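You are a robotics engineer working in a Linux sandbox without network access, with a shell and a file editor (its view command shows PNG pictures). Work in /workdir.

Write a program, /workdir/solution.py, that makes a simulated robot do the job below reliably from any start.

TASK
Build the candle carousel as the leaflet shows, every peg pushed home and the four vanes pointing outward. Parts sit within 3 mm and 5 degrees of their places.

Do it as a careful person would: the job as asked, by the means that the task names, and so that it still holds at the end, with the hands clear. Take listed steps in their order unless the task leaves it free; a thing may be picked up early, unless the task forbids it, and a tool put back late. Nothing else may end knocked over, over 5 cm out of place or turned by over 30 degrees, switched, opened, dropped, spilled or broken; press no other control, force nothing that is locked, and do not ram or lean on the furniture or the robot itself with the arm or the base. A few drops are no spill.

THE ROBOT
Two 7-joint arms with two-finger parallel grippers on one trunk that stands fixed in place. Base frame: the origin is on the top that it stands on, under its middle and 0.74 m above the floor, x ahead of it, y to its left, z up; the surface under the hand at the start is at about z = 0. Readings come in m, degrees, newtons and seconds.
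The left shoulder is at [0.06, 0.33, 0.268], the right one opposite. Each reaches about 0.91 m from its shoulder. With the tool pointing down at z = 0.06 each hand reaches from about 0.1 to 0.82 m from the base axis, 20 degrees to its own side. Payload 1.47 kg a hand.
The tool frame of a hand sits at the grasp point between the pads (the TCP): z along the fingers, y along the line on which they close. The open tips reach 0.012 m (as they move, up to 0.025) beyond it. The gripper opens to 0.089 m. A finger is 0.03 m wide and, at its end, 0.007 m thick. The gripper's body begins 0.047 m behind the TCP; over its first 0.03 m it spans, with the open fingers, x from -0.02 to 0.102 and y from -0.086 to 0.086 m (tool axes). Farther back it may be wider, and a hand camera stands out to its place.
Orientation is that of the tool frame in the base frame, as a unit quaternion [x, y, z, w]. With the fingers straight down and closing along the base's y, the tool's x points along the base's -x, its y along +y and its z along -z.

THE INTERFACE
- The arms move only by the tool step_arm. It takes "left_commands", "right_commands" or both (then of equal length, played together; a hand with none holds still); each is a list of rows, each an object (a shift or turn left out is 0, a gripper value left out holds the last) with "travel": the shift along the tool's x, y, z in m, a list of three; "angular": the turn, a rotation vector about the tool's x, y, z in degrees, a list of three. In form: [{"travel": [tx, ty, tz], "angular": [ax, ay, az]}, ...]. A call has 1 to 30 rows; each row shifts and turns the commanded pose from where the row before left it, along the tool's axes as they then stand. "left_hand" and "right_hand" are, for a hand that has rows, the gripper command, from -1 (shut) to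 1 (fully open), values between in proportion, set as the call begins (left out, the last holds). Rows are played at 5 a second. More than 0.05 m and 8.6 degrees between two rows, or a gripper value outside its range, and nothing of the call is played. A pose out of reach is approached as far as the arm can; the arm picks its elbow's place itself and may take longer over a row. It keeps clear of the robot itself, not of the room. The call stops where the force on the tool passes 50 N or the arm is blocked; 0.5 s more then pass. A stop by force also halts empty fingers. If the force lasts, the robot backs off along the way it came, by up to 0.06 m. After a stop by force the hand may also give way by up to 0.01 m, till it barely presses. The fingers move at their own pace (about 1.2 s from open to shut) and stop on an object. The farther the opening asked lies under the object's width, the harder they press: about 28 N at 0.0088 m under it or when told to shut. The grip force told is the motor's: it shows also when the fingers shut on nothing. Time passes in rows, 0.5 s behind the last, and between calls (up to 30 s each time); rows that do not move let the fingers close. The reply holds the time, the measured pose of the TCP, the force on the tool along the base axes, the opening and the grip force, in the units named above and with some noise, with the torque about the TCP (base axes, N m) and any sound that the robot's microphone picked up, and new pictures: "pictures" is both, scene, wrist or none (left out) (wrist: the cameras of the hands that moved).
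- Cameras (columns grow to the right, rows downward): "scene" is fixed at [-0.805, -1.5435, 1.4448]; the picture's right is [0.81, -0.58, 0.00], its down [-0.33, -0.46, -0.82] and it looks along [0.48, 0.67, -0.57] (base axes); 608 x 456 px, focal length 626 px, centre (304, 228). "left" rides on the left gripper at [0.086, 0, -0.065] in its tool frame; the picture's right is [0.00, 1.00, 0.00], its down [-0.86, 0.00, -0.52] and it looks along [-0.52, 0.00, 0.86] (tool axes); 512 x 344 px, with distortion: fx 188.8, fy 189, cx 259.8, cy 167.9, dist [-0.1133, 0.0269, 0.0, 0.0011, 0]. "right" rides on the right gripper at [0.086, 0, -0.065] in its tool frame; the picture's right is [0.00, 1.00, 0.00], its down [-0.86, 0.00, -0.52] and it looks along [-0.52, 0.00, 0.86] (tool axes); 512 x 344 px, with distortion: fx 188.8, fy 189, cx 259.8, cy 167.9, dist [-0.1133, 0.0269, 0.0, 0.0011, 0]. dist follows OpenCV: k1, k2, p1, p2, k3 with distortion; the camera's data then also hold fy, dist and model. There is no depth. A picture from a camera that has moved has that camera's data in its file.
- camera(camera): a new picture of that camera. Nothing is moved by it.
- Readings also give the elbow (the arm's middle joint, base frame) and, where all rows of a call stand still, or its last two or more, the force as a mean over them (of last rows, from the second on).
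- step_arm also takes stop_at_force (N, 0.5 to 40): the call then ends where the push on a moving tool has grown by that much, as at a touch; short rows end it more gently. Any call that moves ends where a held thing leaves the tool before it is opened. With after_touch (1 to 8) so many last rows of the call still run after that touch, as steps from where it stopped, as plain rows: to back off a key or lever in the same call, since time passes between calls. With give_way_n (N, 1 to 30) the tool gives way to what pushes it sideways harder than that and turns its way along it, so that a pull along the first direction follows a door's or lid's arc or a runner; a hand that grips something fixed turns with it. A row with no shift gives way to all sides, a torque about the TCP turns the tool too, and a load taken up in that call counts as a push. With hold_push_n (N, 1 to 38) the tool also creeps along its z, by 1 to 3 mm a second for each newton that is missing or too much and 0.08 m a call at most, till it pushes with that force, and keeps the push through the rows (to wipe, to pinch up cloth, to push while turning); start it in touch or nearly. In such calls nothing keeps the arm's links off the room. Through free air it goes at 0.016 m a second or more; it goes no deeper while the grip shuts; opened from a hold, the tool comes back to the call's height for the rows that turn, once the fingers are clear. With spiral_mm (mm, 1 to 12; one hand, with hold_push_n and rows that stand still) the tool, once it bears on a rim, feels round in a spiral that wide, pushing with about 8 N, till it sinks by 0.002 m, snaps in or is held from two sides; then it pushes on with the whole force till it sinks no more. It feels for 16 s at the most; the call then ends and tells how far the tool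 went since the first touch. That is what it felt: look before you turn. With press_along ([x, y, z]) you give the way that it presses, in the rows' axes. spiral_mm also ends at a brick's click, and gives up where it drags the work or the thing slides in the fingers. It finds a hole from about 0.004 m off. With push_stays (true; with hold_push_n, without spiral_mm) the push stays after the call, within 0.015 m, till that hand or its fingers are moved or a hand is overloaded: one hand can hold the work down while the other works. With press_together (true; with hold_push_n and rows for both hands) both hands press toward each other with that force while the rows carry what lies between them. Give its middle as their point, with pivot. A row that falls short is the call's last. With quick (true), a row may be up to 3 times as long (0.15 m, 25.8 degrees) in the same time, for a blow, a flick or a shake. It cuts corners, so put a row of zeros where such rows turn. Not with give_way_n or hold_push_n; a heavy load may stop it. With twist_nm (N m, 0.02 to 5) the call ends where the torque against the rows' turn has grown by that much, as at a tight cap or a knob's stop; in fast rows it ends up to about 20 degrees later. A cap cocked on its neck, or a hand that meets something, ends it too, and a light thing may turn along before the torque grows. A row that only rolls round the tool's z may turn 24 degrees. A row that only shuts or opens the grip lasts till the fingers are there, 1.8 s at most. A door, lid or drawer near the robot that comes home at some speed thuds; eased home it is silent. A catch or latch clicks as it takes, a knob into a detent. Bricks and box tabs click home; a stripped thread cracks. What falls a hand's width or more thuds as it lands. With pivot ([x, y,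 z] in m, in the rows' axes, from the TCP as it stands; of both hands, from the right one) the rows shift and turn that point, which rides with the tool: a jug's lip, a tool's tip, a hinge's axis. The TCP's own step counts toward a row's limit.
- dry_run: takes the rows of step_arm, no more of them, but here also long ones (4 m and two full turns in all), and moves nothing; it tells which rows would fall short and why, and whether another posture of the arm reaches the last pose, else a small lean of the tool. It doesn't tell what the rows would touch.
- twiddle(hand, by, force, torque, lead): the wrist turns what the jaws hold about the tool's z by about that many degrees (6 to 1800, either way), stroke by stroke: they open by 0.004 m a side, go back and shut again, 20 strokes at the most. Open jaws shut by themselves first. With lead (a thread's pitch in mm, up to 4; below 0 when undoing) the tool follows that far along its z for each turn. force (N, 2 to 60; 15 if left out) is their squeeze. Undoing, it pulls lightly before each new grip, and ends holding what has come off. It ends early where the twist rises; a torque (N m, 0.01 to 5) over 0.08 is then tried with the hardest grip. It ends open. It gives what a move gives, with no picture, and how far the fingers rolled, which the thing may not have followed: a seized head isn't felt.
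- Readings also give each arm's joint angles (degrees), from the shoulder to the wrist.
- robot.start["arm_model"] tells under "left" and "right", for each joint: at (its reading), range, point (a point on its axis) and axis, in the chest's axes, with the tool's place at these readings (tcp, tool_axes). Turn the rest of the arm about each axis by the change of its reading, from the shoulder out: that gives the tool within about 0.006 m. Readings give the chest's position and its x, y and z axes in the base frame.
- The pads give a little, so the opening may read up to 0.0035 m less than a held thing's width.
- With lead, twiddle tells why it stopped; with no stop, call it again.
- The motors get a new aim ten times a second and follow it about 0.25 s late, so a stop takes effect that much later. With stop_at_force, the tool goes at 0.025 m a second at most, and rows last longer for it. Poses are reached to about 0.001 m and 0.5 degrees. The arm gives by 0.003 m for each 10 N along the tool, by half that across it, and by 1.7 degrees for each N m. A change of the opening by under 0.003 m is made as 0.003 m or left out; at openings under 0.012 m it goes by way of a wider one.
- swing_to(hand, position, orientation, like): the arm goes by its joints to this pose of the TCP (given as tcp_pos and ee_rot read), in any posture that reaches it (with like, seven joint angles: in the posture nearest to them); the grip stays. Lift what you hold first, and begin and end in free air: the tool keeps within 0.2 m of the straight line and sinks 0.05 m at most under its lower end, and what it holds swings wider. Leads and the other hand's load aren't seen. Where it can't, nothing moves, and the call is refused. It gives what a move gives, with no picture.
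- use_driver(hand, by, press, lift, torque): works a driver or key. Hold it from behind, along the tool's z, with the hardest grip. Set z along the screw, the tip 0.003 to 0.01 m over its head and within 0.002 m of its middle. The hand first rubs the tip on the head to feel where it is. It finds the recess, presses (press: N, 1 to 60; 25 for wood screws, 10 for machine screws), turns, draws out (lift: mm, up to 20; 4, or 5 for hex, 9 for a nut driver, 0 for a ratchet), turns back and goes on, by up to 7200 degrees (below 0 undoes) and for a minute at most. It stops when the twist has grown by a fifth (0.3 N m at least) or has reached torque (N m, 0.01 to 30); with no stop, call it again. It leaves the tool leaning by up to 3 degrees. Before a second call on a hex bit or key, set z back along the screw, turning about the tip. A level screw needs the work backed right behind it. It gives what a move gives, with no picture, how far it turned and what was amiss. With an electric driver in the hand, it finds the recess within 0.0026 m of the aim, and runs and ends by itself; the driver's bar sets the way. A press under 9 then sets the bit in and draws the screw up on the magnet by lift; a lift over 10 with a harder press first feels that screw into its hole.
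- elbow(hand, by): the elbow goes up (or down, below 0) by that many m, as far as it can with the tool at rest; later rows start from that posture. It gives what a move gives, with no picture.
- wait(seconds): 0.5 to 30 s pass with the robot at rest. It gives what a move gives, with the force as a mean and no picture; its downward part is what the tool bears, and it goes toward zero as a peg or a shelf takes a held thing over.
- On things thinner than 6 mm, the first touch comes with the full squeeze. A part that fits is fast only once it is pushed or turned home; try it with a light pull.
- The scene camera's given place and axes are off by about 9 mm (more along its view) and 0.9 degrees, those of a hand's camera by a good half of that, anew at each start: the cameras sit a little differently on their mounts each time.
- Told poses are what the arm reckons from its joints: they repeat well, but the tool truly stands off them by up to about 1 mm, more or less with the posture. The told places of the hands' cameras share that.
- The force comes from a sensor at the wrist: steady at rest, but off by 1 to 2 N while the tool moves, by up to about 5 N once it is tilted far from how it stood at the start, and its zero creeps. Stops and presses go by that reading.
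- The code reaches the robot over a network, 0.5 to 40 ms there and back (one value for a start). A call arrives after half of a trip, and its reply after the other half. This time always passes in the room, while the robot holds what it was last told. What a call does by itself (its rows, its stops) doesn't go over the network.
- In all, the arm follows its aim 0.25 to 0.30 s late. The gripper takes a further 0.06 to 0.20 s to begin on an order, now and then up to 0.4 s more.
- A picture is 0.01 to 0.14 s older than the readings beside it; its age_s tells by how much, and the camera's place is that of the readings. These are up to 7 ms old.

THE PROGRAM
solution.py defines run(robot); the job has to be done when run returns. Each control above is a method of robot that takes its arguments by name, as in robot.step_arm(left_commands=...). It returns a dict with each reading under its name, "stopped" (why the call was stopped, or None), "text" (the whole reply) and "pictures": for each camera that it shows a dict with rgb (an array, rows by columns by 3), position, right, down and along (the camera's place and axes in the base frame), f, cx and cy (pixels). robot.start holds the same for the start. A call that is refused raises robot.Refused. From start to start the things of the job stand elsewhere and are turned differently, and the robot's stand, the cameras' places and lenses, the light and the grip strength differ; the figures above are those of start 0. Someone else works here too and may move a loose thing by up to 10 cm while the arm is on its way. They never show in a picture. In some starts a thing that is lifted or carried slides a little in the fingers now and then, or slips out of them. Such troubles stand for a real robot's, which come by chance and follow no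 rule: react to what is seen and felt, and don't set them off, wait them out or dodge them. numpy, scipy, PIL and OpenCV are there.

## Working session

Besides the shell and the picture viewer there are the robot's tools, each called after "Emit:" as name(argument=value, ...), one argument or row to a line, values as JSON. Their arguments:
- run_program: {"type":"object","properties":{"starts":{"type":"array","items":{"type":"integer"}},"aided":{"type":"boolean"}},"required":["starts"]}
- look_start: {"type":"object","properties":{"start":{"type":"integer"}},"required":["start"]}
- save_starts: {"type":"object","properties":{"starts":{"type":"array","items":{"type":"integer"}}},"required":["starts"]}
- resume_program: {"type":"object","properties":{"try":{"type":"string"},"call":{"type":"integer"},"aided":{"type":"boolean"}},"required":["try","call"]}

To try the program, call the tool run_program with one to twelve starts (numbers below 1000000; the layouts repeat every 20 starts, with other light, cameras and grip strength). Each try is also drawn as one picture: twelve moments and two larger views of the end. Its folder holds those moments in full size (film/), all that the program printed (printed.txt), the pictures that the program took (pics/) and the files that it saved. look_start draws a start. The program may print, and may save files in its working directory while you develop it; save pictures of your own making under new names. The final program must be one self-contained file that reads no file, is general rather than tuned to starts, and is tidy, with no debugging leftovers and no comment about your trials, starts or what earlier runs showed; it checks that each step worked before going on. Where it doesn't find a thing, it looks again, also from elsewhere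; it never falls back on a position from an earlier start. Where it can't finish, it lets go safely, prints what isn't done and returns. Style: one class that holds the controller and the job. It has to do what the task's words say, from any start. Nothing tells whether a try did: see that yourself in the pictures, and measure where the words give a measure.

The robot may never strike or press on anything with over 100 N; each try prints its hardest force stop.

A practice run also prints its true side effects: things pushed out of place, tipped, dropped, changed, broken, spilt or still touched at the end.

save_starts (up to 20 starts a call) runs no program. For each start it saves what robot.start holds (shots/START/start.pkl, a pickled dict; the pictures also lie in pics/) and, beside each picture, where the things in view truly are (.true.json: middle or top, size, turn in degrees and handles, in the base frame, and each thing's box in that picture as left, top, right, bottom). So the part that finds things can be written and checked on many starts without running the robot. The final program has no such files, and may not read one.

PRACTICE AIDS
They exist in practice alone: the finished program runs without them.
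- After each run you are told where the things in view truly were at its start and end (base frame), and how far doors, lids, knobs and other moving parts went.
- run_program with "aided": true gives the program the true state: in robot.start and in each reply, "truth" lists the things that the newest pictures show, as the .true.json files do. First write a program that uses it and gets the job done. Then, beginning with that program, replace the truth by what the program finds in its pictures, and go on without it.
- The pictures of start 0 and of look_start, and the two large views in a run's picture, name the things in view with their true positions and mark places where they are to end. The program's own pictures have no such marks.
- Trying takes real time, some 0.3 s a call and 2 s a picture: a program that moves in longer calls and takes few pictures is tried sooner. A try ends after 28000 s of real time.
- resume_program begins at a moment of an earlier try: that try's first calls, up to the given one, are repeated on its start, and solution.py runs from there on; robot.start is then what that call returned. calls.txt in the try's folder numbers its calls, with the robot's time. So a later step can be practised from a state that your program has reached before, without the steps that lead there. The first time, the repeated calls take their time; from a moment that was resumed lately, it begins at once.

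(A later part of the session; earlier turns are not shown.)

```bash
cd /workdir; cat src/a_head.py src/b_model.py src/c_parts.py
```

```text
"""Builds the candle carousel with the two hand cameras and the wrist force sensors.

Every part is a small model of convex solids.  A model is found in the pictures by colour and
then fitted to their edges; the same fit calibrates the cameras and measures how a part sits
in the fingers.  Lengths are in millimetres, angles in degrees, poses are 4 x 4 matrices.
"""
import functools
import heapq
import itertools
from types import SimpleNamespace as Record

import cv2
import numpy as np
from scipy import ndimage
from scipy.spatial import ConvexHull
from scipy.spatial.transform import Rotation


# ------------------------------------------------------------------ poses

X, Y, Z = np.eye(3)


def shift(x=0.0, y=0.0, z=0.0):
    pose = np.eye(4)
    pose[:3, 3] = x, y, z
    return pose


def turn(axis, degrees):
    """Rotation about 'x', 'y', 'z' or about a unit vector."""
    if isinstance(axis, str):
        axis = np.eye(3)["xyz".index(axis)]
    pose = np.eye(4)
    pose[:3, :3] = cv2.Rodrigues(np.radians(degrees) * np.asarray(axis, float))[0]
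    return pose


def turns(axis, *angles):
    return [turn(axis, angle) for angle in angles]


def from_twist(twist):
    """Pose from a shift and a rotation vector."""
    pose = turn(twist[3:], 1.0)
    pose[:3, 3] = twist[:3]
    return pose


def to_twist(pose):
    return np.r_[pose[:3, 3], Rotation.from_matrix(pose[:3, :3]).as_rotvec(degrees=True)]


def inverse(pose):
    result = np.eye(4)
    result[:3, :3] = pose[:3, :3].T
    result[:3, 3] = -pose[:3, :3].T @ pose[:3, 3]
    return result


def rigid(pose):
    """The nearest pose whose axes are square to each other."""
    left, _, right = np.linalg.svd(pose[:3, :3])
    result = shift(*pose[:3, 3])
    result[:3, :3] = left @ right
    return result


def apart(a, b):
    """Distance and angle between two poses."""
    return np.linalg.norm(to_twist(inverse(a) @ b).reshape(2, 3), axis=1)


def carry(pose, points):
    return np.asarray(points, float) @ pose[:3, :3].T + pose[:3, 3]


def unit(vectors):
    return vectors / np.maximum(np.linalg.norm(vectors, axis=-1, keepdims=True), 1e-9)


def heading(vector):
    return np.degrees(np.arctan2(vector[1], vector[0]))


def wrap(angle, period=360.0):
    return (angle + period / 2) % period - period / 2


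def lean(pose):
    """Angle between a pose's z axis and the vertical."""
    return np.degrees(np.arccos(np.clip(pose[2, 2], -1, 1)))


# ------------------------------------------------------------------ models

UNKNOWN, TABLE, FELT, WOOD, BROWN, GREEN, RED, BRASS, WAX, HOLE, STEEL, HAND = range(12)
SPACING = 1.5


def turned(profile, stuff, at=(0, 0)):
    """Cones about an upright axis through the (radius, height) pairs of a profile."""
    return [Record(cone=(*at, z0, z1, r0, r1), stuff=stuff)
            for (r0, z0), (r1, z1) in zip(profile, profile[1:]) if z1 > z0]


def disc(radius, low, high, stuff, at=(0, 0)):
    return turned([(radius, low), (radius, high)], stuff, at)


def block(xs, ys, zs, stuff):
    return [Record(corners=np.array(list(itertools.product(xs, ys, zs)), float), stuff=stuff)]


def round_hole(radius, z, at=(0, 0)):
    return disc(radius, z - 0.03, z + 0.03, HOLE, at)


def square_hole(half, z, at):
    return block((at[0] - half, at[0] + half), (at[1] - half, at[1] + half), (z - 0.03, z + 0.03), HOLE)


def faces_and_edges(corners):
    hull = ConvexHull(corners)
    edges = {tuple(sorted(np.delete(face, k)))
             for i, face in enumerate(hull.simplices) for k, j in enumerate(hull.neighbors[i])
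             if hull.equations[i, :3] @ hull.equations[j, :3] < 0.9999}
    return np.unique(hull.equations.round(6), axis=0), sorted(edges)


def model(*groups):
    """Joins solids into a model with samples along all lines that can show as edges."""
    solids = [solid for group in groups for solid in group]
    cones = [solid for solid in solids if hasattr(solid, "cone")]
    flats = [solid for solid in solids if hasattr(solid, "corners")]
    points, tangents, flanks, planes, balls, rims = [], [], [], [], [], set()

    def stations(length):
        count = max(1, round(length / SPACING))
        return (np.arange(count) + 0.5) / count

    for solid in cones:
        x, y, z0, z1, r0, r1 = solid.cone
        balls.append([x, y, (z0 + z1) / 2, np.hypot(max(r0, r1), (z1 - z0) / 2)])
        thin = int(z1 - z0 < 0.1)
        for radius, z in ((r0, z0), (r1, z1))[thin:]:
            if radius > 1 and (x, y, radius, z) not in rims:
                rims.add((x, y, radius, z))
                angle = 2 * np.pi * stations(2 * np.pi * radius)
                cos, sin = np.cos(angle), np.sin(angle)
                points.append(np.c_[x + radius * cos, y + radius * sin, z + 0 * cos])
                tangents.append(np.c_[-sin, cos, 0 * cos])
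        if not thin:
            flanks += [(x, y, z0 + s * (z1 - z0), r0 + s * (r1 - r0), (r1 - r0) / (z1 - z0))
                       for s in stations(z1 - z0)]
    for solid in flats:
        faces, edges = faces_and_edges(solid.corners)
        planes.append(faces)
        middle = solid.corners.mean(0)
        balls.append([*middle, np.linalg.norm(solid.corners - middle, axis=1).max()])
        for a, b in (solid.corners[list(edge)] for edge in edges):
            if np.linalg.norm(b - a) > 1:
                along = stations(np.linalg.norm(b - a))[:, None]
                points.append(a + along * (b - a))
                tangents.append(unit(b - a) + 0 * along)
    points = np.vstack(points)
    middle = (points.min(0) + points.max(0)) / 2
    return Record(cones=[solid.cone for solid in cones], planes=planes, balls=np.array(balls),
                  stuff=[solid.stuff for solid in cones + flats], points=points,
                  tangents=np.vstack(tangents), flanks=np.array(flanks).reshape(-1, 5), middle=middle,
                  half=points.max(0) - middle, radius=np.linalg.norm(points - middle, axis=1).max() + 2)


def hit_cone(cone, eye, rays):
    """Depths at which rays enter a cone, and the normals there."""
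    x, y, z0, z1, r0, r1 = cone
    slope = (r1 - r0) / (z1 - z0)
    ex, ey, radius = eye[0] - x, eye[1] - y, r0 + slope * (eye[2] - z0)
    a = rays[:, 0] ** 2 + rays[:, 1] ** 2 - (slope * rays[:, 2]) ** 2
    b = ex * rays[:, 0] + ey * rays[:, 1] - slope * radius * rays[:, 2]
    with np.errstate(all="ignore"):
        side = (-b - np.sqrt(b * b - a * (ex * ex + ey * ey - radius * radius))) / a
        height = eye[2] + side * rays[:, 2]
        side = np.where((height >= z0) & (height <= z1) & (side > 0), side, np.inf)
        down = rays[:, 2] < 0
        cap = (np.where(down, z1, z0) - eye[2]) / rays[:, 2]
        on_cap = np.hypot(ex + cap * rays[:, 0], ey + cap * rays[:, 1]) <= np.where(down, r1, r0)
        cap = np.where(on_cap & (cap > 0), cap, np.inf)
    depth = np.minimum(side, cap)
    reach = np.where(np.isfinite(depth), depth, 0)[:, None]
    normal = unit(np.c_[unit([ex, ey] + reach * rays[:, :2]), np.full(len(rays), -slope)])
    normal[cap < side] = np.outer(np.where(down, 1, -1), [0, 0, 1])[cap < side]
    return depth, normal


def hit_planes(planes, eye, rays):
    """Depths at which rays enter a convex solid with flat faces, and the normals there."""
    rate = rays @ planes[:, :3].T
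    rate[np.abs(rate) < 1e-12] = 1e-12
    depth = -(planes[:, :3] @ eye + planes[:, 3]) / rate
    entry = np.where(rate < 0, depth, -np.inf)
    near, far = entry.max(1), np.where(rate > 0, depth, np.inf).min(1)
    return np.where((near <= far) & (near > 0), near, np.inf), planes[entry.argmax(1), :3]


def cast(placed, rays):
    """What rays from a camera meet first; placed holds (model, pose in the camera's frame)."""
    hit = Record(depth=np.full(len(rays), np.inf), owner=np.full(len(rays), -1),
                 stuff=np.full(len(rays), UNKNOWN), normal=np.zeros((len(rays), 3)))

    def through(ball, radius, directions):
        return np.flatnonzero(directions @ ball > np.sqrt(ball @ ball - radius ** 2)
                              if ball @ ball > radius ** 2 else np.ones(len(directions), bool))

    for owner, (shape, pose) in enumerate(placed):
        close = through(carry(pose, shape.middle), shape.radius, rays)
        if not len(close):
            continue
        eye, local = inverse(pose)[:3, 3], rays[close] @ pose[:3, :3]
        for k, solid in enumerate(shape.cones + shape.planes):
            some = through(shape.balls[k, :3] - eye, shape.balls[k, 3], local)
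            if len(some):
                depth, normal = (hit_cone if k < len(shape.cones) else hit_planes)(solid, eye, local[some])
                first = depth < hit.depth[close[some]]
                index = close[some[first]]
                hit.depth[index], hit.owner[index], hit.stuff[index] = depth[first], owner, shape.stuff[k]
                hit.normal[index] = normal[first] @ pose[:3, :3].T
    return hit


def outline(shape, eye):
    """Edge samples of a model with the outlines that its cones show to an eye."""
    x, y, z, radius, slope = shape.flanks.T
    away = np.hypot(eye[0] - x, eye[1] - y)
    cos = (radius + slope * (eye[2] - z)) / np.maximum(away, 1e-6)
    seen = np.abs(cos) < 1
    points, tangents = [shape.points], [shape.tangents]
    for side in (-1, 1):
        angle = np.arctan2(eye[1] - y, eye[0] - x) + side * np.arccos(np.clip(cos, -1, 1))
        points.append(np.c_[x + radius * np.cos(angle), y + radius * np.sin(angle), z][seen])
        tangents.append(unit(np.c_[slope * np.cos(angle), slope * np.sin(angle), 1 + 0 * z])[seen])
    return np.vstack(points), np.vstack(tangents)




def clearance(shape, pose, points, limit=30.0):
    """Distances, up to a limit, from points to a model; below zero inside it.  Holes count as filled."""
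    local = carry(inverse(pose), points)
    result = np.full(len(local), limit)
    close = np.flatnonzero((np.abs(local - shape.middle) < shape.half + limit).all(1))
    if len(close):
        local = local[close]
        gaps = [result[close]] + [(local @ faces[:, :3].T + faces[:, 3]).max(1) for faces in shape.planes]
        if shape.cones:
            x, y, z0, z1, r0, r1 = np.array(shape.cones).T[..., None]
            z = local[:, 2]
            aside = np.hypot(local[:, 0] - x, local[:, 1] - y) - r0 - (r1 - r0) * np.clip((z - z0) / (z1 - z0), 0, 1)
            beyond = np.maximum(z0 - z, z - z1)
            gaps.append(np.where((aside > 0) & (beyond > 0), np.hypot(aside, beyond), np.maximum(aside, beyond)).min(0))
        result[close] = np.min(gaps, axis=0)
    return result


def skin(shape, eyes, count):
    """Points of a model's surface as seen from several eyes, with their normals and stuffs."""
    random, found = np.random.default_rng(0), []
    for eye in eyes:
        aims = random.uniform(shape.points.min(0), shape.points.max(0), (4 * count, 3))
        rays = unit(aims - eye)
        hit = cast([(shape, shift(*-eye))], rays)
        met = hit.owner == 0
        found.append(np.c_[eye + hit.depth[met, None] * rays[met], hit.normal[met], hit.stuff[met]])
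    found = random.permutation(np.vstack(found))[:count]
    return found[:, :3], found[:, 3:6], found[:, 6].astype(int)
# ------------------------------------------------------------------ the kit

SOCKETS = [(-50, 0), (50, 0)]
CUPS = [(x, y) for x in (-43.8, 43.8) for y in (-52.1, 52.1)]
VANE_RACK = [(-75 + 60 * k, -183) for k in range(4)]
CANDLE_RACK = [(-60, 140 + 45 * k) for k in range(4)]
PILLAR_RACK = [(25, 215), (25, 270)]
SPINDLE_RACK = (30, 140)
FELT_LEVEL, BASE_LEVEL = 12.0, 16.0

BOARD = model(
    block((-150, 150), (-330, 330), (0, 11.95), WOOD), block((-142.5, 142.5), (-322.5, 322.5), (11.9, 12), FELT),
    block((-95.2, 125.3), (-209.2, -171.2), (12, 27), WOOD), *[square_hole(3.5, 27, at) for at in VANE_RACK],
    block((-75.1, -45.1), (120.2, 295.3), (12, 24), WOOD), *[round_hole(7.3, 24, at) for at in CANDLE_RACK],
    block((10, 40), (195.3, 290.3), (12, 27), WOOD), *[round_hole(4.3, 27, at) for at in PILLAR_RACK],
    disc(20, 12, 27.2, WOOD, SPINDLE_RACK), round_hole(2.8, 27.2, SPINDLE_RACK))
BASE = model(
    turned([(86, 2.5), (86, 10), (82, 16.1)], BROWN), disc(9, 16.1, 28, BRASS), round_hole(2.7, 28),
    *[disc(12, 16.1, 31, GREEN, at) + round_hole(4.1, 31, at) for at in SOCKETS],
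    *[turned([(13.8, 16.1), (13.8, 19.7), (10.1, 19.7), (10.1, 30.6)], BRASS, at) + round_hole(7.1, 30.6, at)
      for at in CUPS])
SPINDLE = model(
    turned([(1.2, 0), (2, 1.5), (2, 16)], STEEL), disc(29, 16, 21, WOOD),
    turned([(3.9, 21), (3.9, 154.8), (2.3, 154.8), (2.3, 178.5), (1.2, 180)], BRASS),
    *[turned([(7.7, 26), (0.5, 60.3)], GREEN, carry(turn("z", angle), (19, 0, 0))[:2]) for angle in (30, 150, 270)])
PILLAR_HALF = [(2.8, 0), (3.9, 1.5), (3.9, 14), (8, 14), (8, 25.3), (5.6, 29.5), (7.7, 33), (5.8, 37), (7.5, 55)]
PILLAR = model(turned(PILLAR_HALF + [(7.9, 69)] + [(r, 138 - z) for r, z in PILLAR_HALF[::-1]], WOOD))
YOKE = model(block((-64, 64), (-12, 12), (0, 16), GREEN),
             *[round_hole(4.2, z, (x, 0)) for x in (-50, 0, 50) for z in (0, 16)])
CANDLE = model(turned([(6.1, 0), (7.15, 1.1), (7.15, 66.7), (0.8, 75)], WAX))
HUB = model(disc(28.5, 0, 20, RED), round_hole(2.4, 0), round_hole(2.4, 20),
            *[square_hole(3.5, 20, at) for at in ((18, 0), (0, 18), (-18, 0), (0, -18))])
BLADE_HALF = [(30.5, 8.0), (81, 22.6), (86.6, 20.9), (91, 9.7), (93, 0)]
BLADE_FRAME = shift(z=5.7) @ turn("x", 27)
BLADE = carry(BLADE_FRAME, [(x, side * y, z) for x, y in BLADE_HALF for side in (-1, 1) for z in (-0.7, 0.7)])
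VANE = model(block((-5, 30.5), (-6, 6), (0, 11.4), WOOD), block((-3.4, 3.4), (-3.4, 3.4), (-14, 0), WOOD),
             [Record(corners=np.unique(BLADE, axis=0), stuff=WOOD)])


# ------------------------------------------------------------------ the robot and its surroundings

DOWN = np.diag([-1.0, 1.0, -1.0, 1.0])
MOUNT = shift(86, 0, -65) @ turn("y", -31.13) @ turn("z", 90)
MOUNT_SPREAD = (5, 5, 12, 0.7, 0.7, 0.7)
ARM_SPREAD = (0.5, 0.5, 0.5, 0.1, 0.1, 0.1)
WIDE_OPEN = 89.0

# Boxes round a finger (from its tip) and round the rest of the hand, each with the pitch of its test points.
FINGER_BOXES = [((-15.5, 15.5), (0, 8), (-18, 0), 3), ((-15.5, 15.5), (0, 14), (-48, -18), 5),
                ((-19, 19), (3, 25), (-62, -36), 8), ((-19, 19), (15, 42), (-80, -46), 8)]
BODY_BOXES = [((-25, 25), (-52, 52), (-64, -47), 9), ((-38, 38), (-54, 54), (-150, -64), 13),
              ((70, 104), (-15, 15), (-90, -47), 9), ((35, 95), (-15, 15), (-125, -75), 15),
              ((-55, -35), (-18, 18), (-120, -85), 15), ((-48, 48), (-48, 48), (-290, -150), 24)]
FINGER = model(*[block(*box[:3], HAND) for box in FINGER_BOXES])
BODY = model(*[block(*box[:3], HAND) for box in BODY_BOXES])
PALM = model(block((-38, 38), (-60, 60), (-120, -47), HAND))
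STAND = model(block((-150, 900), (-700, 700), (-40, 0), UNKNOWN), disc(70, 0, 700, UNKNOWN, (-10, 0)),
              disc(66, 0, 300, UNKNOWN, (60, 330)), disc(66, 0, 300, UNKNOWN, (60, -330)))


def bank(foot, ys, top):
    """The room taken by something that leans back from beyond the board's far rim."""
    return [Record(stuff=UNKNOWN, corners=np.array(
        [(x, y, z) for y in ys for x, z in ((foot, 0), (foot + 0.36 * top, top), (400, top), (400, 0))], float))]


BEYOND = model(bank(155, (-450, 80), 275), bank(180, (80, 400), 110))


def finger_reach(opening):
    """How far the fingertips stand beyond the TCP."""
    return 25.0 - 13.0 * (max(opening, 0) / WIDE_OPEN) ** 2.3


def finger_poses(opening):
    tip = shift(0, opening / 2, finger_reach(opening))
    return [tip, turn("z", 180) @ tip]


def hand_solids(opening, body=PALM):
    return [(FINGER, pose) for pose in finger_poses(opening)] + [(body, np.eye(4))]


def shell(boxes):
    """Grids of points on the faces of boxes."""
    points = []
    for *sides, pitch in boxes:
        grid = np.array(list(itertools.product(*[np.linspace(a, b, int(np.ceil((b - a) / pitch)) + 1) for a, b in sides])))
        points.append(grid[(grid[..., None] == np.array(sides)).any((1, 2))])
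    return np.vstack(points)


TIP_POINTS, LINK_POINTS, BODY_POINTS = shell(FINGER_BOXES[:2]), shell(FINGER_BOXES[2:]), shell(BODY_BOXES)


@functools.lru_cache
def hand_points(opening):
    """Test points on the fingertips, and on the rest of the hand."""
    poses = finger_poses(opening)
    return (np.vstack([carry(pose, TIP_POINTS) for pose in poses]),
            np.vstack([carry(pose, LINK_POINTS) for pose in poses] + [BODY_POINTS]))


@functools.lru_cache
def hand_corners(opening):
    points = np.vstack(hand_points(opening))
    return points[ConvexHull(points).vertices]


# ------------------------------------------------------------------ kinds of part

def about(height, poses):
    """Turns about a point on the z axis."""
    return [shift(z=height) @ pose @ shift(z=-height) for pose in poses]


def resting(shape, attitude):
    """A model in an attitude with its middle over the origin and its foot on z = 0."""
    x, y, _ = carry(attitude, shape.middle)
    return shift(-x, -y, -carry(attitude, shape.points)[:, 2].min()) @ attitude


def grips(site, closing, width, cost=0.0, depths=(4,), final=(1, -1)):
    """Grasps of a site from all sides.  The site lies a depth up the pads, at their middle or near a corner.

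    A final grasp is fit for setting the part into its seat, the others only for handing it over; final lists
    the ways round in which the hand may stand for that.
    """
    closing, found = np.asarray(closing, float), []
    first = unit(np.cross(closing, np.cross(X if abs(closing[2]) > 0.99 else -Z, closing)))
    places = [(depth, 0) for depth in depths] + [(depths[-1], -10), (depths[-1], 10)]
    for angle, flip, (rank, (depth, aside)) in itertools.product(range(0, 360, 15), (1, -1), enumerate(places)):
        pose = shift(*site)
        along = carry(turn(closing, angle), first)
        pose[:3, :3] = np.c_[np.cross(flip * closing, along), flip * closing, along]
        found.append(Record(pose=pose @ shift(-aside, 0, depth - finger_reach(width)), width=width, site=np.array(site),
                            cost=cost + 1.5 * min(rank, 2), final=flip in final and along[2] < -0.2))
    return found


def make_kind(name, shape, stuff, attitudes, twins=(), count=1, grasps=(), seats=(), racks=(), folds=1, reversible=False,
              entry=14, hover=12, aside=0, play=(0.3, 0.3, 0.3, 1, 1, 1), cell=3, yaw_step=15, levels=(0, 6, 12, 20, 28),
              spread=(8, 8, 5, 10, 10, 15)):
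    """What is known of a kind of part.

    attitudes: how it can lie; twins: turns that leave it looking much the same; folds, reversible: its symmetry;
    entry: how far over its seat it begins to engage; hover, aside: where the camera sees it and its seat;
    play: how it can move when seated; the rest steers the search for it.
    """
    rests = [resting(shape, attitude) for attitude in attitudes]
    ceiling = min(max(carry(rest, shape.points)[:, 2].max() for rest in rests) + levels[-1] + 2 * cell, 150)
    symmetries = [spin @ flip for spin in turns("z", *np.arange(folds) * 360 / folds)
                  for flip in about(shape.middle[2], turns("x", 0, 180))[:1 + reversible]]
    return Record(name=name, model=shape, stuff=stuff, rests=rests, twins=list(twins),
                  count=count, grasps=grasps, seats=seats, racks=racks, folds=folds, reversible=reversible,
                  symmetries=np.array(symmetries), entry=entry, hover=hover, aside=aside, play=play, cell=cell,
                  yaw_step=yaw_step, levels=levels, spread=spread, ceiling=ceiling)


ROUND = 24
KINDS = {kind.name: kind for kind in (
    make_kind("board", BOARD, FELT, turns("y", 0), cell=6, yaw_step=3, levels=(0,), spread=(20, 20, 0.01, 0.01, 0.01, 5)),
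    make_kind("base", BASE, BROWN, turns("y", 0), turns("z", -8, 8), cell=4, yaw_step=5, levels=(14.5,),
              spread=(20, 20, 1, 0.5, 0.5, 10)),
    make_kind("spindle", SPINDLE, GREEN, turns("y", 0, 99.6), turns("z", 30, 60, 90), folds=ROUND, entry=12,
              grasps=grips((0, 0, 143), Y, 7.8, depths=(9, 4)) + grips((0, 0, 95), Y, 7.8, 3, depths=(9, 4)),
              seats=[shift(z=16)], racks=[shift(*SPINDLE_RACK, FELT_LEVEL) @ turn("z", -90)], play=(0.4, 0.4, 0.3, 4, 4, 20)),
    make_kind("pillar", PILLAR, WOOD, turns("y", 0, 78, 90), count=2, folds=ROUND, reversible=True, yaw_step=10,
              grasps=grips((0, 0, 108), Y, 16, depths=(15, 4)) + grips((0, 0, 69), Y, 16, 4),
              seats=[shift(*at, 17) for at in SOCKETS], racks=[shift(*at, FELT_LEVEL + 1) for at in PILLAR_RACK]),
    make_kind("yoke", YOKE, GREEN, turns("y", 0, 12, 90) + turns("x", 90), about(8, turns("x", 45, 90)), folds=2, reversible=True,
              yaw_step=10, entry=55, aside=30, seats=[shift(z=141)],
              grasps=grips((0, 0, 8), Y, 24) + grips((44, 0, 8), Y, 24, final=()) + grips((44, 0, 8), Z, 16, final=())),
    make_kind("candle", CANDLE, WAX, turns("y", 0, 75, 90, 105), about(37.5, turns("x", 180)), count=4, folds=ROUND, entry=15,
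              grasps=grips((0, 0, 56), Y, 14, depths=(8, 4)) + grips((0, 0, 14), Y, 14, final=()),
              seats=[shift(*at, 16) for at in CUPS], racks=[shift(*at, FELT_LEVEL) for at in CANDLE_RACK]),
    make_kind("hub", HUB, RED, turns("y", 0, 90), about(10, turns("z", 15, 30, 45, 60, 75) + turns("x", 180)), folds=4, entry=25,
              hover=38, seats=[shift(z=171) @ turn("z", 45)], play=(4, 4, 0.5, 1, 1, 10),
              grasps=[grasp for spin in turns("z", 0, 22.5, 45, 67.5) for grasp in grips((0, 0, 10), spin[:3, 1], 57, depths=(5,))
                      + grips(17 * spin[:3, 0] + 10 * Z, Z, 20, depths=(8,), final=())]),
    make_kind("vane", VANE, WOOD, [pitch @ roll for pitch in turns("y", -12, 0, 12) for roll in turns("x", *range(0, 360, 30))],
              about(5.7, turns("x", *range(30, 360, 30))), count=4, entry=14, spread=(8, 8, 5, 20, 20, 15), play=(0.4, 0.4, 0.6, 1.5, 3, 3),
              seats=[spin @ shift(18, 0, 20) for spin in turns("z", 0, 90, 180, 270)],
              racks=[shift(*at, 28.3) @ turn("z", -90) @ turn("y", 3) for at in VANE_RACK],
              grasps=grips((11, 0, 5.6), Y, 12, depths=(3.5,), final=(1,))
              + grips(carry(BLADE_FRAME, (72, -10, 0)), BLADE_FRAME[:3, 2], 1.6, final=())
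              + grips(carry(BLADE_FRAME, (72, 10, 0)), BLADE_FRAME[:3, 2], 1.6, final=())
              + grips((0, 0, -8), X, 6.6, 2, final=()) + grips((0, 0, -8), Y, 6.6, 2, final=())
              + grips((21, 0, 5.6), Z, 11.2, 4, depths=(3,), final=())))}
ORDER = ("spindle", "pillar", "yoke", "candle", "hub", "vane")
```

```bash
cd /workdir; cat src/d_see.py src/e_find.py
```

```text
# ------------------------------------------------------------------ pictures

# Tint, warmth and lightness from log RGB, and their mean and spread for each stuff.
SHADE = np.array([[1.0, -1.5, 0.5], [0.045, 1.045, -0.955], [1 / 3, 1 / 3, 1 / 3]])
COLOURS = {TABLE: ((0.00, -0.01, -0.33), (0.02, 0.03, 0.22)), FELT: ((-0.10, -0.17, -1.0), (0.025, 0.035, 0.22)),
           WOOD: ((0.03, 0.18, -0.68), (0.03, 0.06, 0.3)), BROWN: ((0.27, 0.10, -1.2), (0.05, 0.1, 0.25)),
           GREEN: ((-0.58, 0.17, -1.3), (0.15, 0.08, 0.35)), RED: ((0.78, -0.10, -1.1), (0.18, 0.07, 0.35)),
           BRASS: ((-0.03, 0.60, -1.3), (0.12, 0.22, 0.45)), WAX: ((-0.015, 0.05, -0.48), (0.02, 0.025, 0.25)),
           HAND: ((0.0, -0.2, -1.9), (0.07, 0.1, 0.3))}


def likeness(shades, widen=1.0):
    """For each shade, how likely it is to belong to each stuff."""
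    odds = np.zeros((HAND + 1, len(shades)), np.float32)
    for stuff, (mean, spread) in COLOURS.items():
        distance = (shades - np.float32(mean)) ** 2 @ np.float32(spread) ** -2 / widen ** 2
        odds[stuff] = (1 + distance / 12) ** -8 / np.prod(spread) / widen ** 3
    odds /= odds.sum(0) + 3.0
    odds[[UNKNOWN, HOLE, STEEL, HAND]] = 1
    return odds


def shades_of(colours):
    return np.float32(np.log(colours + 0.06) @ SHADE.T)


def make_view(rgb, lens, tool, camera, opening):
    """A picture with the likeness of every pixel.  The colour cast is taken from the felt and the table,
    and what lies in the shadow between the fingers may be of a lighter stuff than it looks."""
    image = np.float32(rgb) / 255
    colours = cv2.GaussianBlur(image, (0, 0), 0.7).reshape(-1, 3)
    some, tinge = shades_of(colours[::37]), np.zeros(3, np.float32)
    for widen in (3, 3, 2, 2, 1.5, 1.5, 1, 1):
        odds = likeness(some - tinge, widen)
        tinge = sum(odds[k] @ (some - np.float32(COLOURS[k][0])) for k in (FELT, TABLE)) / (odds[[FELT, TABLE]].sum() + 20)
    odds = likeness(shades_of(colours) - tinge)
    if opening < 65:
        rays = pixel_rays(lens, image.shape[:2]).reshape(-1, 3) @ camera.mount[:3, :3].T
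        _, y, z = (camera.mount[:3, 3] - rays * camera.mount[0, 3] / np.minimum(rays[:, :1], -1e-3)).T
        shadow = np.flatnonzero((np.abs(y) < opening / 2 + 3) & (z < finger_reach(opening) + 6))
        for gain in (1.7, 3, 5):
            odds[:, shadow] = np.maximum(odds[:, shadow], likeness(shades_of(gain * colours[shadow]) - tinge))
    return Record(image=image, looks=np.uint8(255 * odds).reshape(-1, *image.shape[:2]), lens=lens, tool=tool,
                  slack=np.eye(4), camera=camera, opening=opening)


def colour_at(view, stuff, pixels):
    height, width = view.image.shape[:2]
    column, row = (np.clip(pixels[..., k] + 0.5, 0, size - 1).astype(int) for k, size in enumerate((width, height)))
    return view.looks[stuff, row, column] / np.float32(255)


def project(view, points):
    """Pixels of points in the camera's frame; far outside the picture for those out of view."""
    fx, fy, cx, cy, k1, k2, p1, p2, k3 = view.lens
    depth = np.maximum(points[..., 2], 1e-3)
    a, b = np.clip(points[..., 0] / depth, -4, 4), np.clip(points[..., 1] / depth, -4, 4)
    r = a * a + b * b
    gain = 1 + r * (k1 + r * (k2 + r * k3))
    pixels = np.stack([fx * (a * gain + 2 * p1 * a * b + p2 * (r + 2 * a * a)) + cx,
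                       fy * (b * gain + p1 * (r + 2 * b * b) + 2 * p2 * a * b) + cy], -1)
    pixels[points[..., 2] < 5] = -1e4
    return pixels


@functools.lru_cache
def pixel_rays(lens, size):
    fx, fy, cx, cy, *bend = lens
    grid = np.float32(np.mgrid[:size[0], :size[1]][::-1].reshape(2, -1).T)
    flat = cv2.undistortPoints(grid[:, None], np.array([[fx, 0, cx], [0, fy, cy], [0, 0, 1]]), np.array(bend))[:, 0]
    return unit(np.c_[flat, np.ones(len(flat))]).reshape(*size, 3)


def within(view, pixels, border=2):
    height, width = view.image.shape[:2]
    return ((pixels > border) & (pixels < [width - 1 - border, height - 1 - border])).all(-1)


def sample(image, pixels, how=cv2.INTER_LINEAR):
    """Values of an image at an array of pixels."""
    flat = pixels.reshape(-1, 2).astype(np.float32)
    padded = np.resize(flat, (len(flat) // 1024 + 1, 1024, 2))
    values = cv2.remap(image, padded, None, how, borderMode=cv2.BORDER_REPLICATE)
    return values.reshape(-1, *image.shape[2:])[:len(flat)].reshape(*pixels.shape[:-1], *image.shape[2:])


def camera_pose(view):
    return view.tool @ view.slack @ view.camera.mount


def in_camera(view, thing):
    """Pose of a thing in a view's camera frame; a held thing's pose is kept in the tool's frame."""
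    return inverse(view.camera.mount if thing.held else camera_pose(view)) @ thing.pose


def staged(view, things):
    return [(thing.model, in_camera(view, thing)) for thing in things] + \
           [(shape, inverse(view.camera.mount) @ pose) for shape, pose in hand_solids(view.opening)]


def visible_edges(view, things, owner, most=900):
    """Edge samples of things[owner] that a view shows, with the stuff on their two sides."""
    placed = staged(view, things)
    shape, pose = placed[owner]
    local, tangents = outline(shape, inverse(pose)[:3, 3])
    points, tangents = carry(pose, local), tangents @ pose[:3, :3].T
    pixels = project(view, points)
    pitch = np.linalg.norm(project(view, points + SPACING * tangents) - pixels, axis=1)
    keep = np.flatnonzero(within(view, pixels, 4) & (pitch > 0.2))
    keep = keep[cast(placed, unit(points[keep])).depth > np.linalg.norm(points[keep], axis=1) - 0.5]
    points, tangents = points[keep], tangents[keep]
    reach = np.linalg.norm(points, axis=1)
    across = unit(np.cross(tangents, points)) * (points[:, 2:] ** 2 / reach[:, None] / view.lens[0])
    a, b, wide_a, wide_b = (cast(placed, unit(points + k * across)) for k in (-0.4, 0.4, -2.0, 2.0))
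    step = np.abs(np.minimum(a.depth, 1e4) - np.minimum(b.depth, 1e4)) > 6
    crease = (a.normal * b.normal).sum(1) < 0.6
    good = ((a.owner == owner) | (b.owner == owner)) & ((a.stuff != b.stuff) | step | crease)
    for side in (wide_a, wide_b):
        good &= (side.stuff != HAND) | (side.depth > reach + 3)
    good &= (a.stuff == wide_a.stuff) & (b.stuff == wide_b.stuff)
    weight = np.minimum(pitch[keep] / 2, 1) * np.where(a.stuff != b.stuff, 1, np.where(step, 0.4, 0.2))
    good = np.flatnonzero(good)
    stride = len(good) // most + 1
    good = good[::stride]
    return Record(points=local[keep[good]], tangents=tangents[good] @ pose[:3, :3],
                  across=across[good] @ pose[:3, :3], weight=np.minimum(weight[good] * stride, 1),
                  sides=np.c_[a.stuff, b.stuff][good], own=np.c_[a.owner, b.owner][good] == owner)


def edge_frames(view, pose, edges):
    """Pixels and picture normals of edge samples at a pose."""
    points = carry(pose, edges.points)
    pixels = project(view, points)
    along = unit(project(view, points + 0.1 * edges.tangents @ pose[:3, :3].T) - pixels)
    normals = np.c_[-along[:, 1], along[:, 0]]
    across = project(view, points + edges.across @ pose[:3, :3].T) - pixels
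    return pixels, normals * np.sign((normals * across).sum(1))[:, None]


def find_edges(view, pixels, normals, edges, reach):
    """Offset along each normal to the best step between the expected colours, and its quality."""
    offsets = np.arange(-np.ceil(reach) - 2, np.ceil(reach) + 2.1, 0.5)
    line = pixels[:, None] + offsets[:, None] * normals[:, None]
    along = np.c_[-normals[:, 1], normals[:, 0]][:, None]
    profile = sum(sample(view.image, line + k * along, cv2.INTER_CUBIC) for k in (-0.8, 0, 0.8)) / 3
    change = profile[:, 4:-2] - profile[:, 2:-4]
    grey = change.mean(2)
    strength = np.sqrt(grey ** 2 + 4 * ((change - grey[..., None]) ** 2).mean(2))
    before, here, after = strength[:, :-2], strength[:, 1:-1], strength[:, 2:]
    offsets = offsets[4:-4]
    contrast = here / (profile[:, 4:-4].mean(2) + 0.15)
    quality = ((here >= before) & (here > after)) * contrast ** 2 / (contrast ** 2 + 0.05 ** 2)
    first, second = (colour_at(view, edges.sides[:, k, None], line) for k in (0, 1))
    doubt = np.where(edges.own, 0.85, 0.4)
    match = (1 - doubt[:, :1] * (1 - first[:, :-8])) * (1 - doubt[:, 1:] * (1 - second[:, 8:]))
    swapped = np.maximum(first[:, 8:] - first[:, :-8], 0) + np.maximum(second[:, :-8] - second[:, 8:], 0)
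    quality *= np.sqrt(match) * np.maximum(1 - swapped, 0.05)
    rank = quality * contrast ** 0.3 * np.exp(-(offsets / reach) ** 2)
    best = np.arange(len(pixels)), rank.argmax(1)
    bend = np.minimum(before[best] - 2 * here[best] + after[best], -1e-9)
    return offsets[best[1]] + 0.25 * np.clip((before[best] - after[best]) / bend, -1, 1), quality[best]


def make_thing(kind, pose, held=False):
    return Record(kind=kind, model=kind.model, pose=pose, held=held, home=False)


def free(thing, spread, pivot=None, prior=None, riders=(), axes=np.eye(4)):
    """Lets a fit move a thing, and its riders with it, by about spread along and about the outer axes."""
    prior = thing.pose if prior is None else prior
    pivot = carry(prior, thing.model.middle) if pivot is None else pivot
    return Record(holder=thing, key="pose", prior=prior, spread=spread, frame=inverse(prior) @ shift(*pivot) @ axes,
                  riders=riders)


def free_mount(camera):
    return Record(holder=camera, key="mount", prior=MOUNT, spread=MOUNT_SPREAD, frame=np.eye(4), riders=())


def free_view(view):
    return Record(holder=view, key="slack", prior=np.eye(4), spread=ARM_SPREAD, frame=np.eye(4), riders=())


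def fit(views, things, slots, reaches=(4, 2.5, 1.5)):
    """Moves what the slots set free till the things' edges lie on those of the pictures.

    Each free thing gets a score: the share of its visible edges that was found.
    """
    column = {id(mover): k for k, slot in enumerate(slots) for mover in (slot.holder, *slot.riders)}
    stiffness = np.concatenate([np.asarray(slot.spread, float) ** -2 for slot in slots])
    owners = [k for k, thing in enumerate(things) if id(thing) in column]
    for reach in reaches:
        pairs = [(view, things[k], visible_edges(view, things, k)) for view in views for k in owners]
        pairs = [pair for pair in pairs if len(pair[2].points) > 3]
        for _ in range(2):
            marks = []
            for view, thing, edges in pairs:
                pixels, normals = edge_frames(view, in_camera(view, thing), edges)
                offset, quality = find_edges(view, pixels, normals, edges, reach)
                marks.append((pixels + offset[:, None] * normals, normals, quality))
            for softness in (reach / 2, reach / 3):
                hessian = np.diag(stiffness)
                pull = -stiffness * np.concatenate([to_twist(
                    inverse(slot.prior @ slot.frame) @ getattr(slot.holder, slot.key) @ slot.frame) for slot in slots])
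                tally = {id(things[k]): np.zeros(2) for k in owners}
                for (view, thing, edges), (targets, normals, quality) in zip(pairs, marks):
                    slot = slots[column[id(thing)]]
                    points = carry(in_camera(view, thing), edges.points)
                    pixels = project(view, points + 0.01 * np.eye(4, 3, -1)[:, None])
                    error = ((targets - pixels[0]) * normals).sum(1)
                    slope = ((pixels[1:] - pixels[0]) * normals).sum(2).T / 0.01
                    frames = [(thing, in_camera(view, slot.holder) @ slot.frame, 1), (view.camera, np.eye(4), -1)]
                    frames += [] if thing.held else [(view, inverse(view.camera.mount), -1)]
                    frames = [frame for frame in frames if id(frame[0]) in column]
                    jacobian = np.hstack([sign * np.c_[slope @ frame[:3, :3], np.radians(
                        np.cross(points - frame[:3, 3], slope) @ frame[:3, :3])] for _, frame, sign in frames])
                    index = np.concatenate([6 * column[id(frame[0])] + np.arange(6) for frame in frames])
                    weight = edges.weight * quality / (1 + (error / softness) ** 2) ** 2
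                    hessian[np.ix_(index, index)] += jacobian.T @ (jacobian * weight[:, None])
                    pull[index] += jacobian.T @ (weight * error)
                    tally[id(thing)] += edges.weight @ (quality / (1 + (error / 0.9) ** 4)), edges.weight.sum()
                for slot, twist in zip(slots, np.linalg.solve(hessian, pull).reshape(-1, 6)):
                    frame = getattr(slot.holder, slot.key) @ slot.frame
                    for mover in (slot.holder, *slot.riders):
                        setattr(mover, slot.key, rigid(frame @ from_twist(twist) @ inverse(frame) @ getattr(mover, slot.key)))
    for k in owners:
        found, things[k].shown = tally[id(things[k])]
        things[k].score = found / max(things[k].shown, 10)


# ------------------------------------------------------------------ searching

NEAR = (4, 4, 1.5, 2, 2, 5)


def gather(views, known, stuffs, low, high, cell):
    """For a grid of places, how well the views agree that each stuff is there (from -1 to 1).

    A view has no say where a known thing hides the place or shows the same stuff behind it.
    """
    grid = np.stack(np.meshgrid(*[np.arange(a, b, cell, np.float32) for a, b in zip(low, high)], indexing="ij"), -1)
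    places = grid.reshape(-1, 3)
    votes, voters = np.zeros((2, len(stuffs), len(places)), np.float32)
    for view in views:
        rays = pixel_rays(view.lens, view.image.shape[:2])[::2, ::2]
        hit = cast(staged(view, known), rays.reshape(-1, 3))
        depth = ndimage.minimum_filter(hit.depth.reshape(rays.shape[:2]), 3)
        alike = [ndimage.maximum_filter(hit.stuff.reshape(rays.shape[:2]) == stuff, 3) for stuff in stuffs]
        pose = np.float32(inverse(camera_pose(view)))
        points = places @ pose[:3, :3].T + pose[:3, 3]
        pixels = project(view, points)
        seen = np.flatnonzero(within(view, pixels))
        column, row = (pixels[seen] / 2 + 0.5).astype(int).T
        distance = np.linalg.norm(points[seen], axis=1)
        say = (distance < depth[row, column] + 4) * np.minimum(250 / distance, 1.5)
        for k, stuff in enumerate(stuffs):
            vote = 2 * colour_at(view, stuff, pixels[seen]) - 1
            weight = say * ~(alike[k][row, column] & (vote > -0.6))
            votes[k, seen] += weight * vote
            voters[k, seen] += weight
    return (votes / (voters + 0.7)).reshape(-1, *grid.shape[:3])


def probes(kind, rest):
    """Points on a resting part and just outside it, with their stuffs and signed weights."""
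    shape = kind.model
    eyes = carry(inverse(rest), [carry(turn("z", 60 * k), (shape.radius + 150, 0, 400)) for k in range(6)])
    points, normals, stuffs = skin(shape, eyes, int(40 + shape.radius))
    outer = points + 5 * normals
    clear = clearance(shape, np.eye(4), outer) > 4
    return (carry(rest, np.vstack([points - normals, outer[clear]])), np.r_[stuffs, stuffs[clear]],
            np.float32([1 / len(points)] * len(points) + [-0.5 / clear.sum()] * clear.sum()))


def guesses(views, known, kind, centre, span):
    """Rough poses of a kind of part near a place, in a list for each promising spot, the best first."""
    cell, margin = kind.cell, kind.model.radius + 3 * kind.cell
    stuffs = sorted(set(kind.model.stuff) - {STEEL})
    low = np.r_[np.asarray(centre[:2]) - span - margin, 0]
    high = np.r_[np.asarray(centre[:2]) + span + margin, kind.ceiling]
    evidence = np.pad(gather(views, known, stuffs, low, high, cell), ((0, 0), (0, 0), (0, 0), (0, 1)))
    promise = ndimage.uniform_filter(evidence[stuffs.index(kind.stuff)].max(2).clip(0) ** 2, int(0.4 * margin / cell))
    border = int(margin / cell)
    seeds = 2 * np.argwhere(promise[border:-border:2, border:-border:2] > 0.04) + border
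    seeds = seeds[np.argsort(-promise[tuple(seeds.T)])[:600]]
    if not len(seeds):
        return []
    strides = np.array(evidence.strides) // evidence.itemsize
    yaws, levels = np.arange(0, 360, kind.yaw_step), np.array(kind.levels)
    scores = np.zeros((len(kind.rests), len(yaws), len(seeds), len(levels)))
    for rest, table in zip(kind.rests, scores):
        points, stuff, weight = probes(kind, rest)
        layer = np.searchsorted(stuffs, stuff).clip(0, len(stuffs) - 1) * strides[0]
        up = np.rint((points[:, 2] + levels[:, None]) / cell).astype(int).clip(0, evidence.shape[3] - 1)
        for k, yaw in enumerate(yaws):
            across = np.rint(carry(turn("z", yaw), points)[:, :2] / cell).astype(int) @ strides[1:3]
            table[k] = evidence.ravel()[(seeds @ strides[1:3])[:, None, None] + (layer + across + up)] @ weight
    spots, least = [], max(0.55 * scores.max(), 0.05)
    while scores.max() > least and len(spots) < 5:
        near = np.flatnonzero(np.linalg.norm(seeds - seeds[scores.max((0, 1, 3)).argmax()], axis=1) * cell < 0.5 * margin)
        local, poses = scores[:, :, near], []
        while local.max() > least and len(poses) < 60:
            rest, yaw, seed, level = np.unravel_index(local.argmax(), local.shape)
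            poses.append(shift(*(low[:2] + cell * seeds[near[seed]]), levels[level]) @ turn("z", yaws[yaw]) @ kind.rests[rest])
            local[rest, np.abs(wrap(yaws - yaws[yaw])) < 100] = 0
        scores[:, :, near] = 0
        spots.append(poses)
    return spots


def weigh(views, known, thing):
    """Notes how well a thing's colours match, and gives the pixels that it explains, less those it contradicts."""
    gain = right = total = 0
    for view in views:
        pixels = project(view, carry(in_camera(view, thing), thing.model.points))
        pixels = pixels[within(view, pixels)].astype(int)
        if len(pixels):
            (left, top), (last, bottom) = pixels.min(0), pixels.max(0)
            step = 1 + int(np.sqrt((last - left) * (bottom - top)) / 110)
            window = np.s_[top:bottom + 2:step, left:last + 2:step]
            rays = pixel_rays(view.lens, view.image.shape[:2])[window].reshape(-1, 3)
            own = cast([(thing.model, in_camera(view, thing))], rays)
            covered = np.flatnonzero(own.owner == 0)
            behind = cast(staged(view, known), rays[covered])
            shows = own.depth[covered] < behind.depth
            stuff = own.stuff[covered][shows]
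            match = view.looks[(slice(None), *window)].reshape(HAND + 1, -1)[stuff, covered[shows]] / 255
            gain += ((2 * match - 1) * (behind.stuff[shows] != stuff)).sum() * step ** 2
            right, total = right + match.sum(), total + len(match)
    thing.colour = right / max(total, 20)
    return gain


def best_views(views, known, thing, count):
    """The views that show most of a thing."""
    shown = [visible_edges(view, [thing] + known, 0).weight.sum() for view in views]
    return [views[k] for k in np.argsort(shown)[::-1][:count] if shown[k] > 5]


def try_pose(views, known, kind, pose, reaches=(6, 4, 2.5, 1.5), spread=None):
    thing = make_thing(kind, pose)
    fit(views, known + [thing], [free(thing, kind.spread if spread is None else spread)], reaches)
    thing.merit = (2 * thing.score - 1) * thing.shown + weigh(views, known, thing) / 4
    return thing


def convincing(thing):
    return bool(thing) and thing.score > 0.42 and thing.colour > 0.55 and thing.shown > 12


def likeliest(things):
    return max(things, key=lambda thing: thing.merit, default=None)


def among_twins(views, known, thing):
    """The best of a fitted thing and the poses in which it would look much the same."""
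    return likeliest([try_pose(views, known, thing.kind, thing.pose @ twin, (4, 2.5, 1.5))
                      for twin in [np.eye(4)] + thing.kind.twins])


def search(views, known, kind, centre, span):
    """The best match for one more part of a kind near a place, or None."""
    tried = []
    for poses in guesses(views, known, kind, centre, span):
        some = best_views(views, known, make_thing(kind, poses[0]), 4)
        poses.sort(key=lambda pose: -weigh(some, known, make_thing(kind, pose)))
        tried += [try_pose(some, known, kind, pose) for pose in poses[:3]]
    best = likeliest(tried)
    return best and among_twins(best_views(views, known, best, 4), known, best)
```

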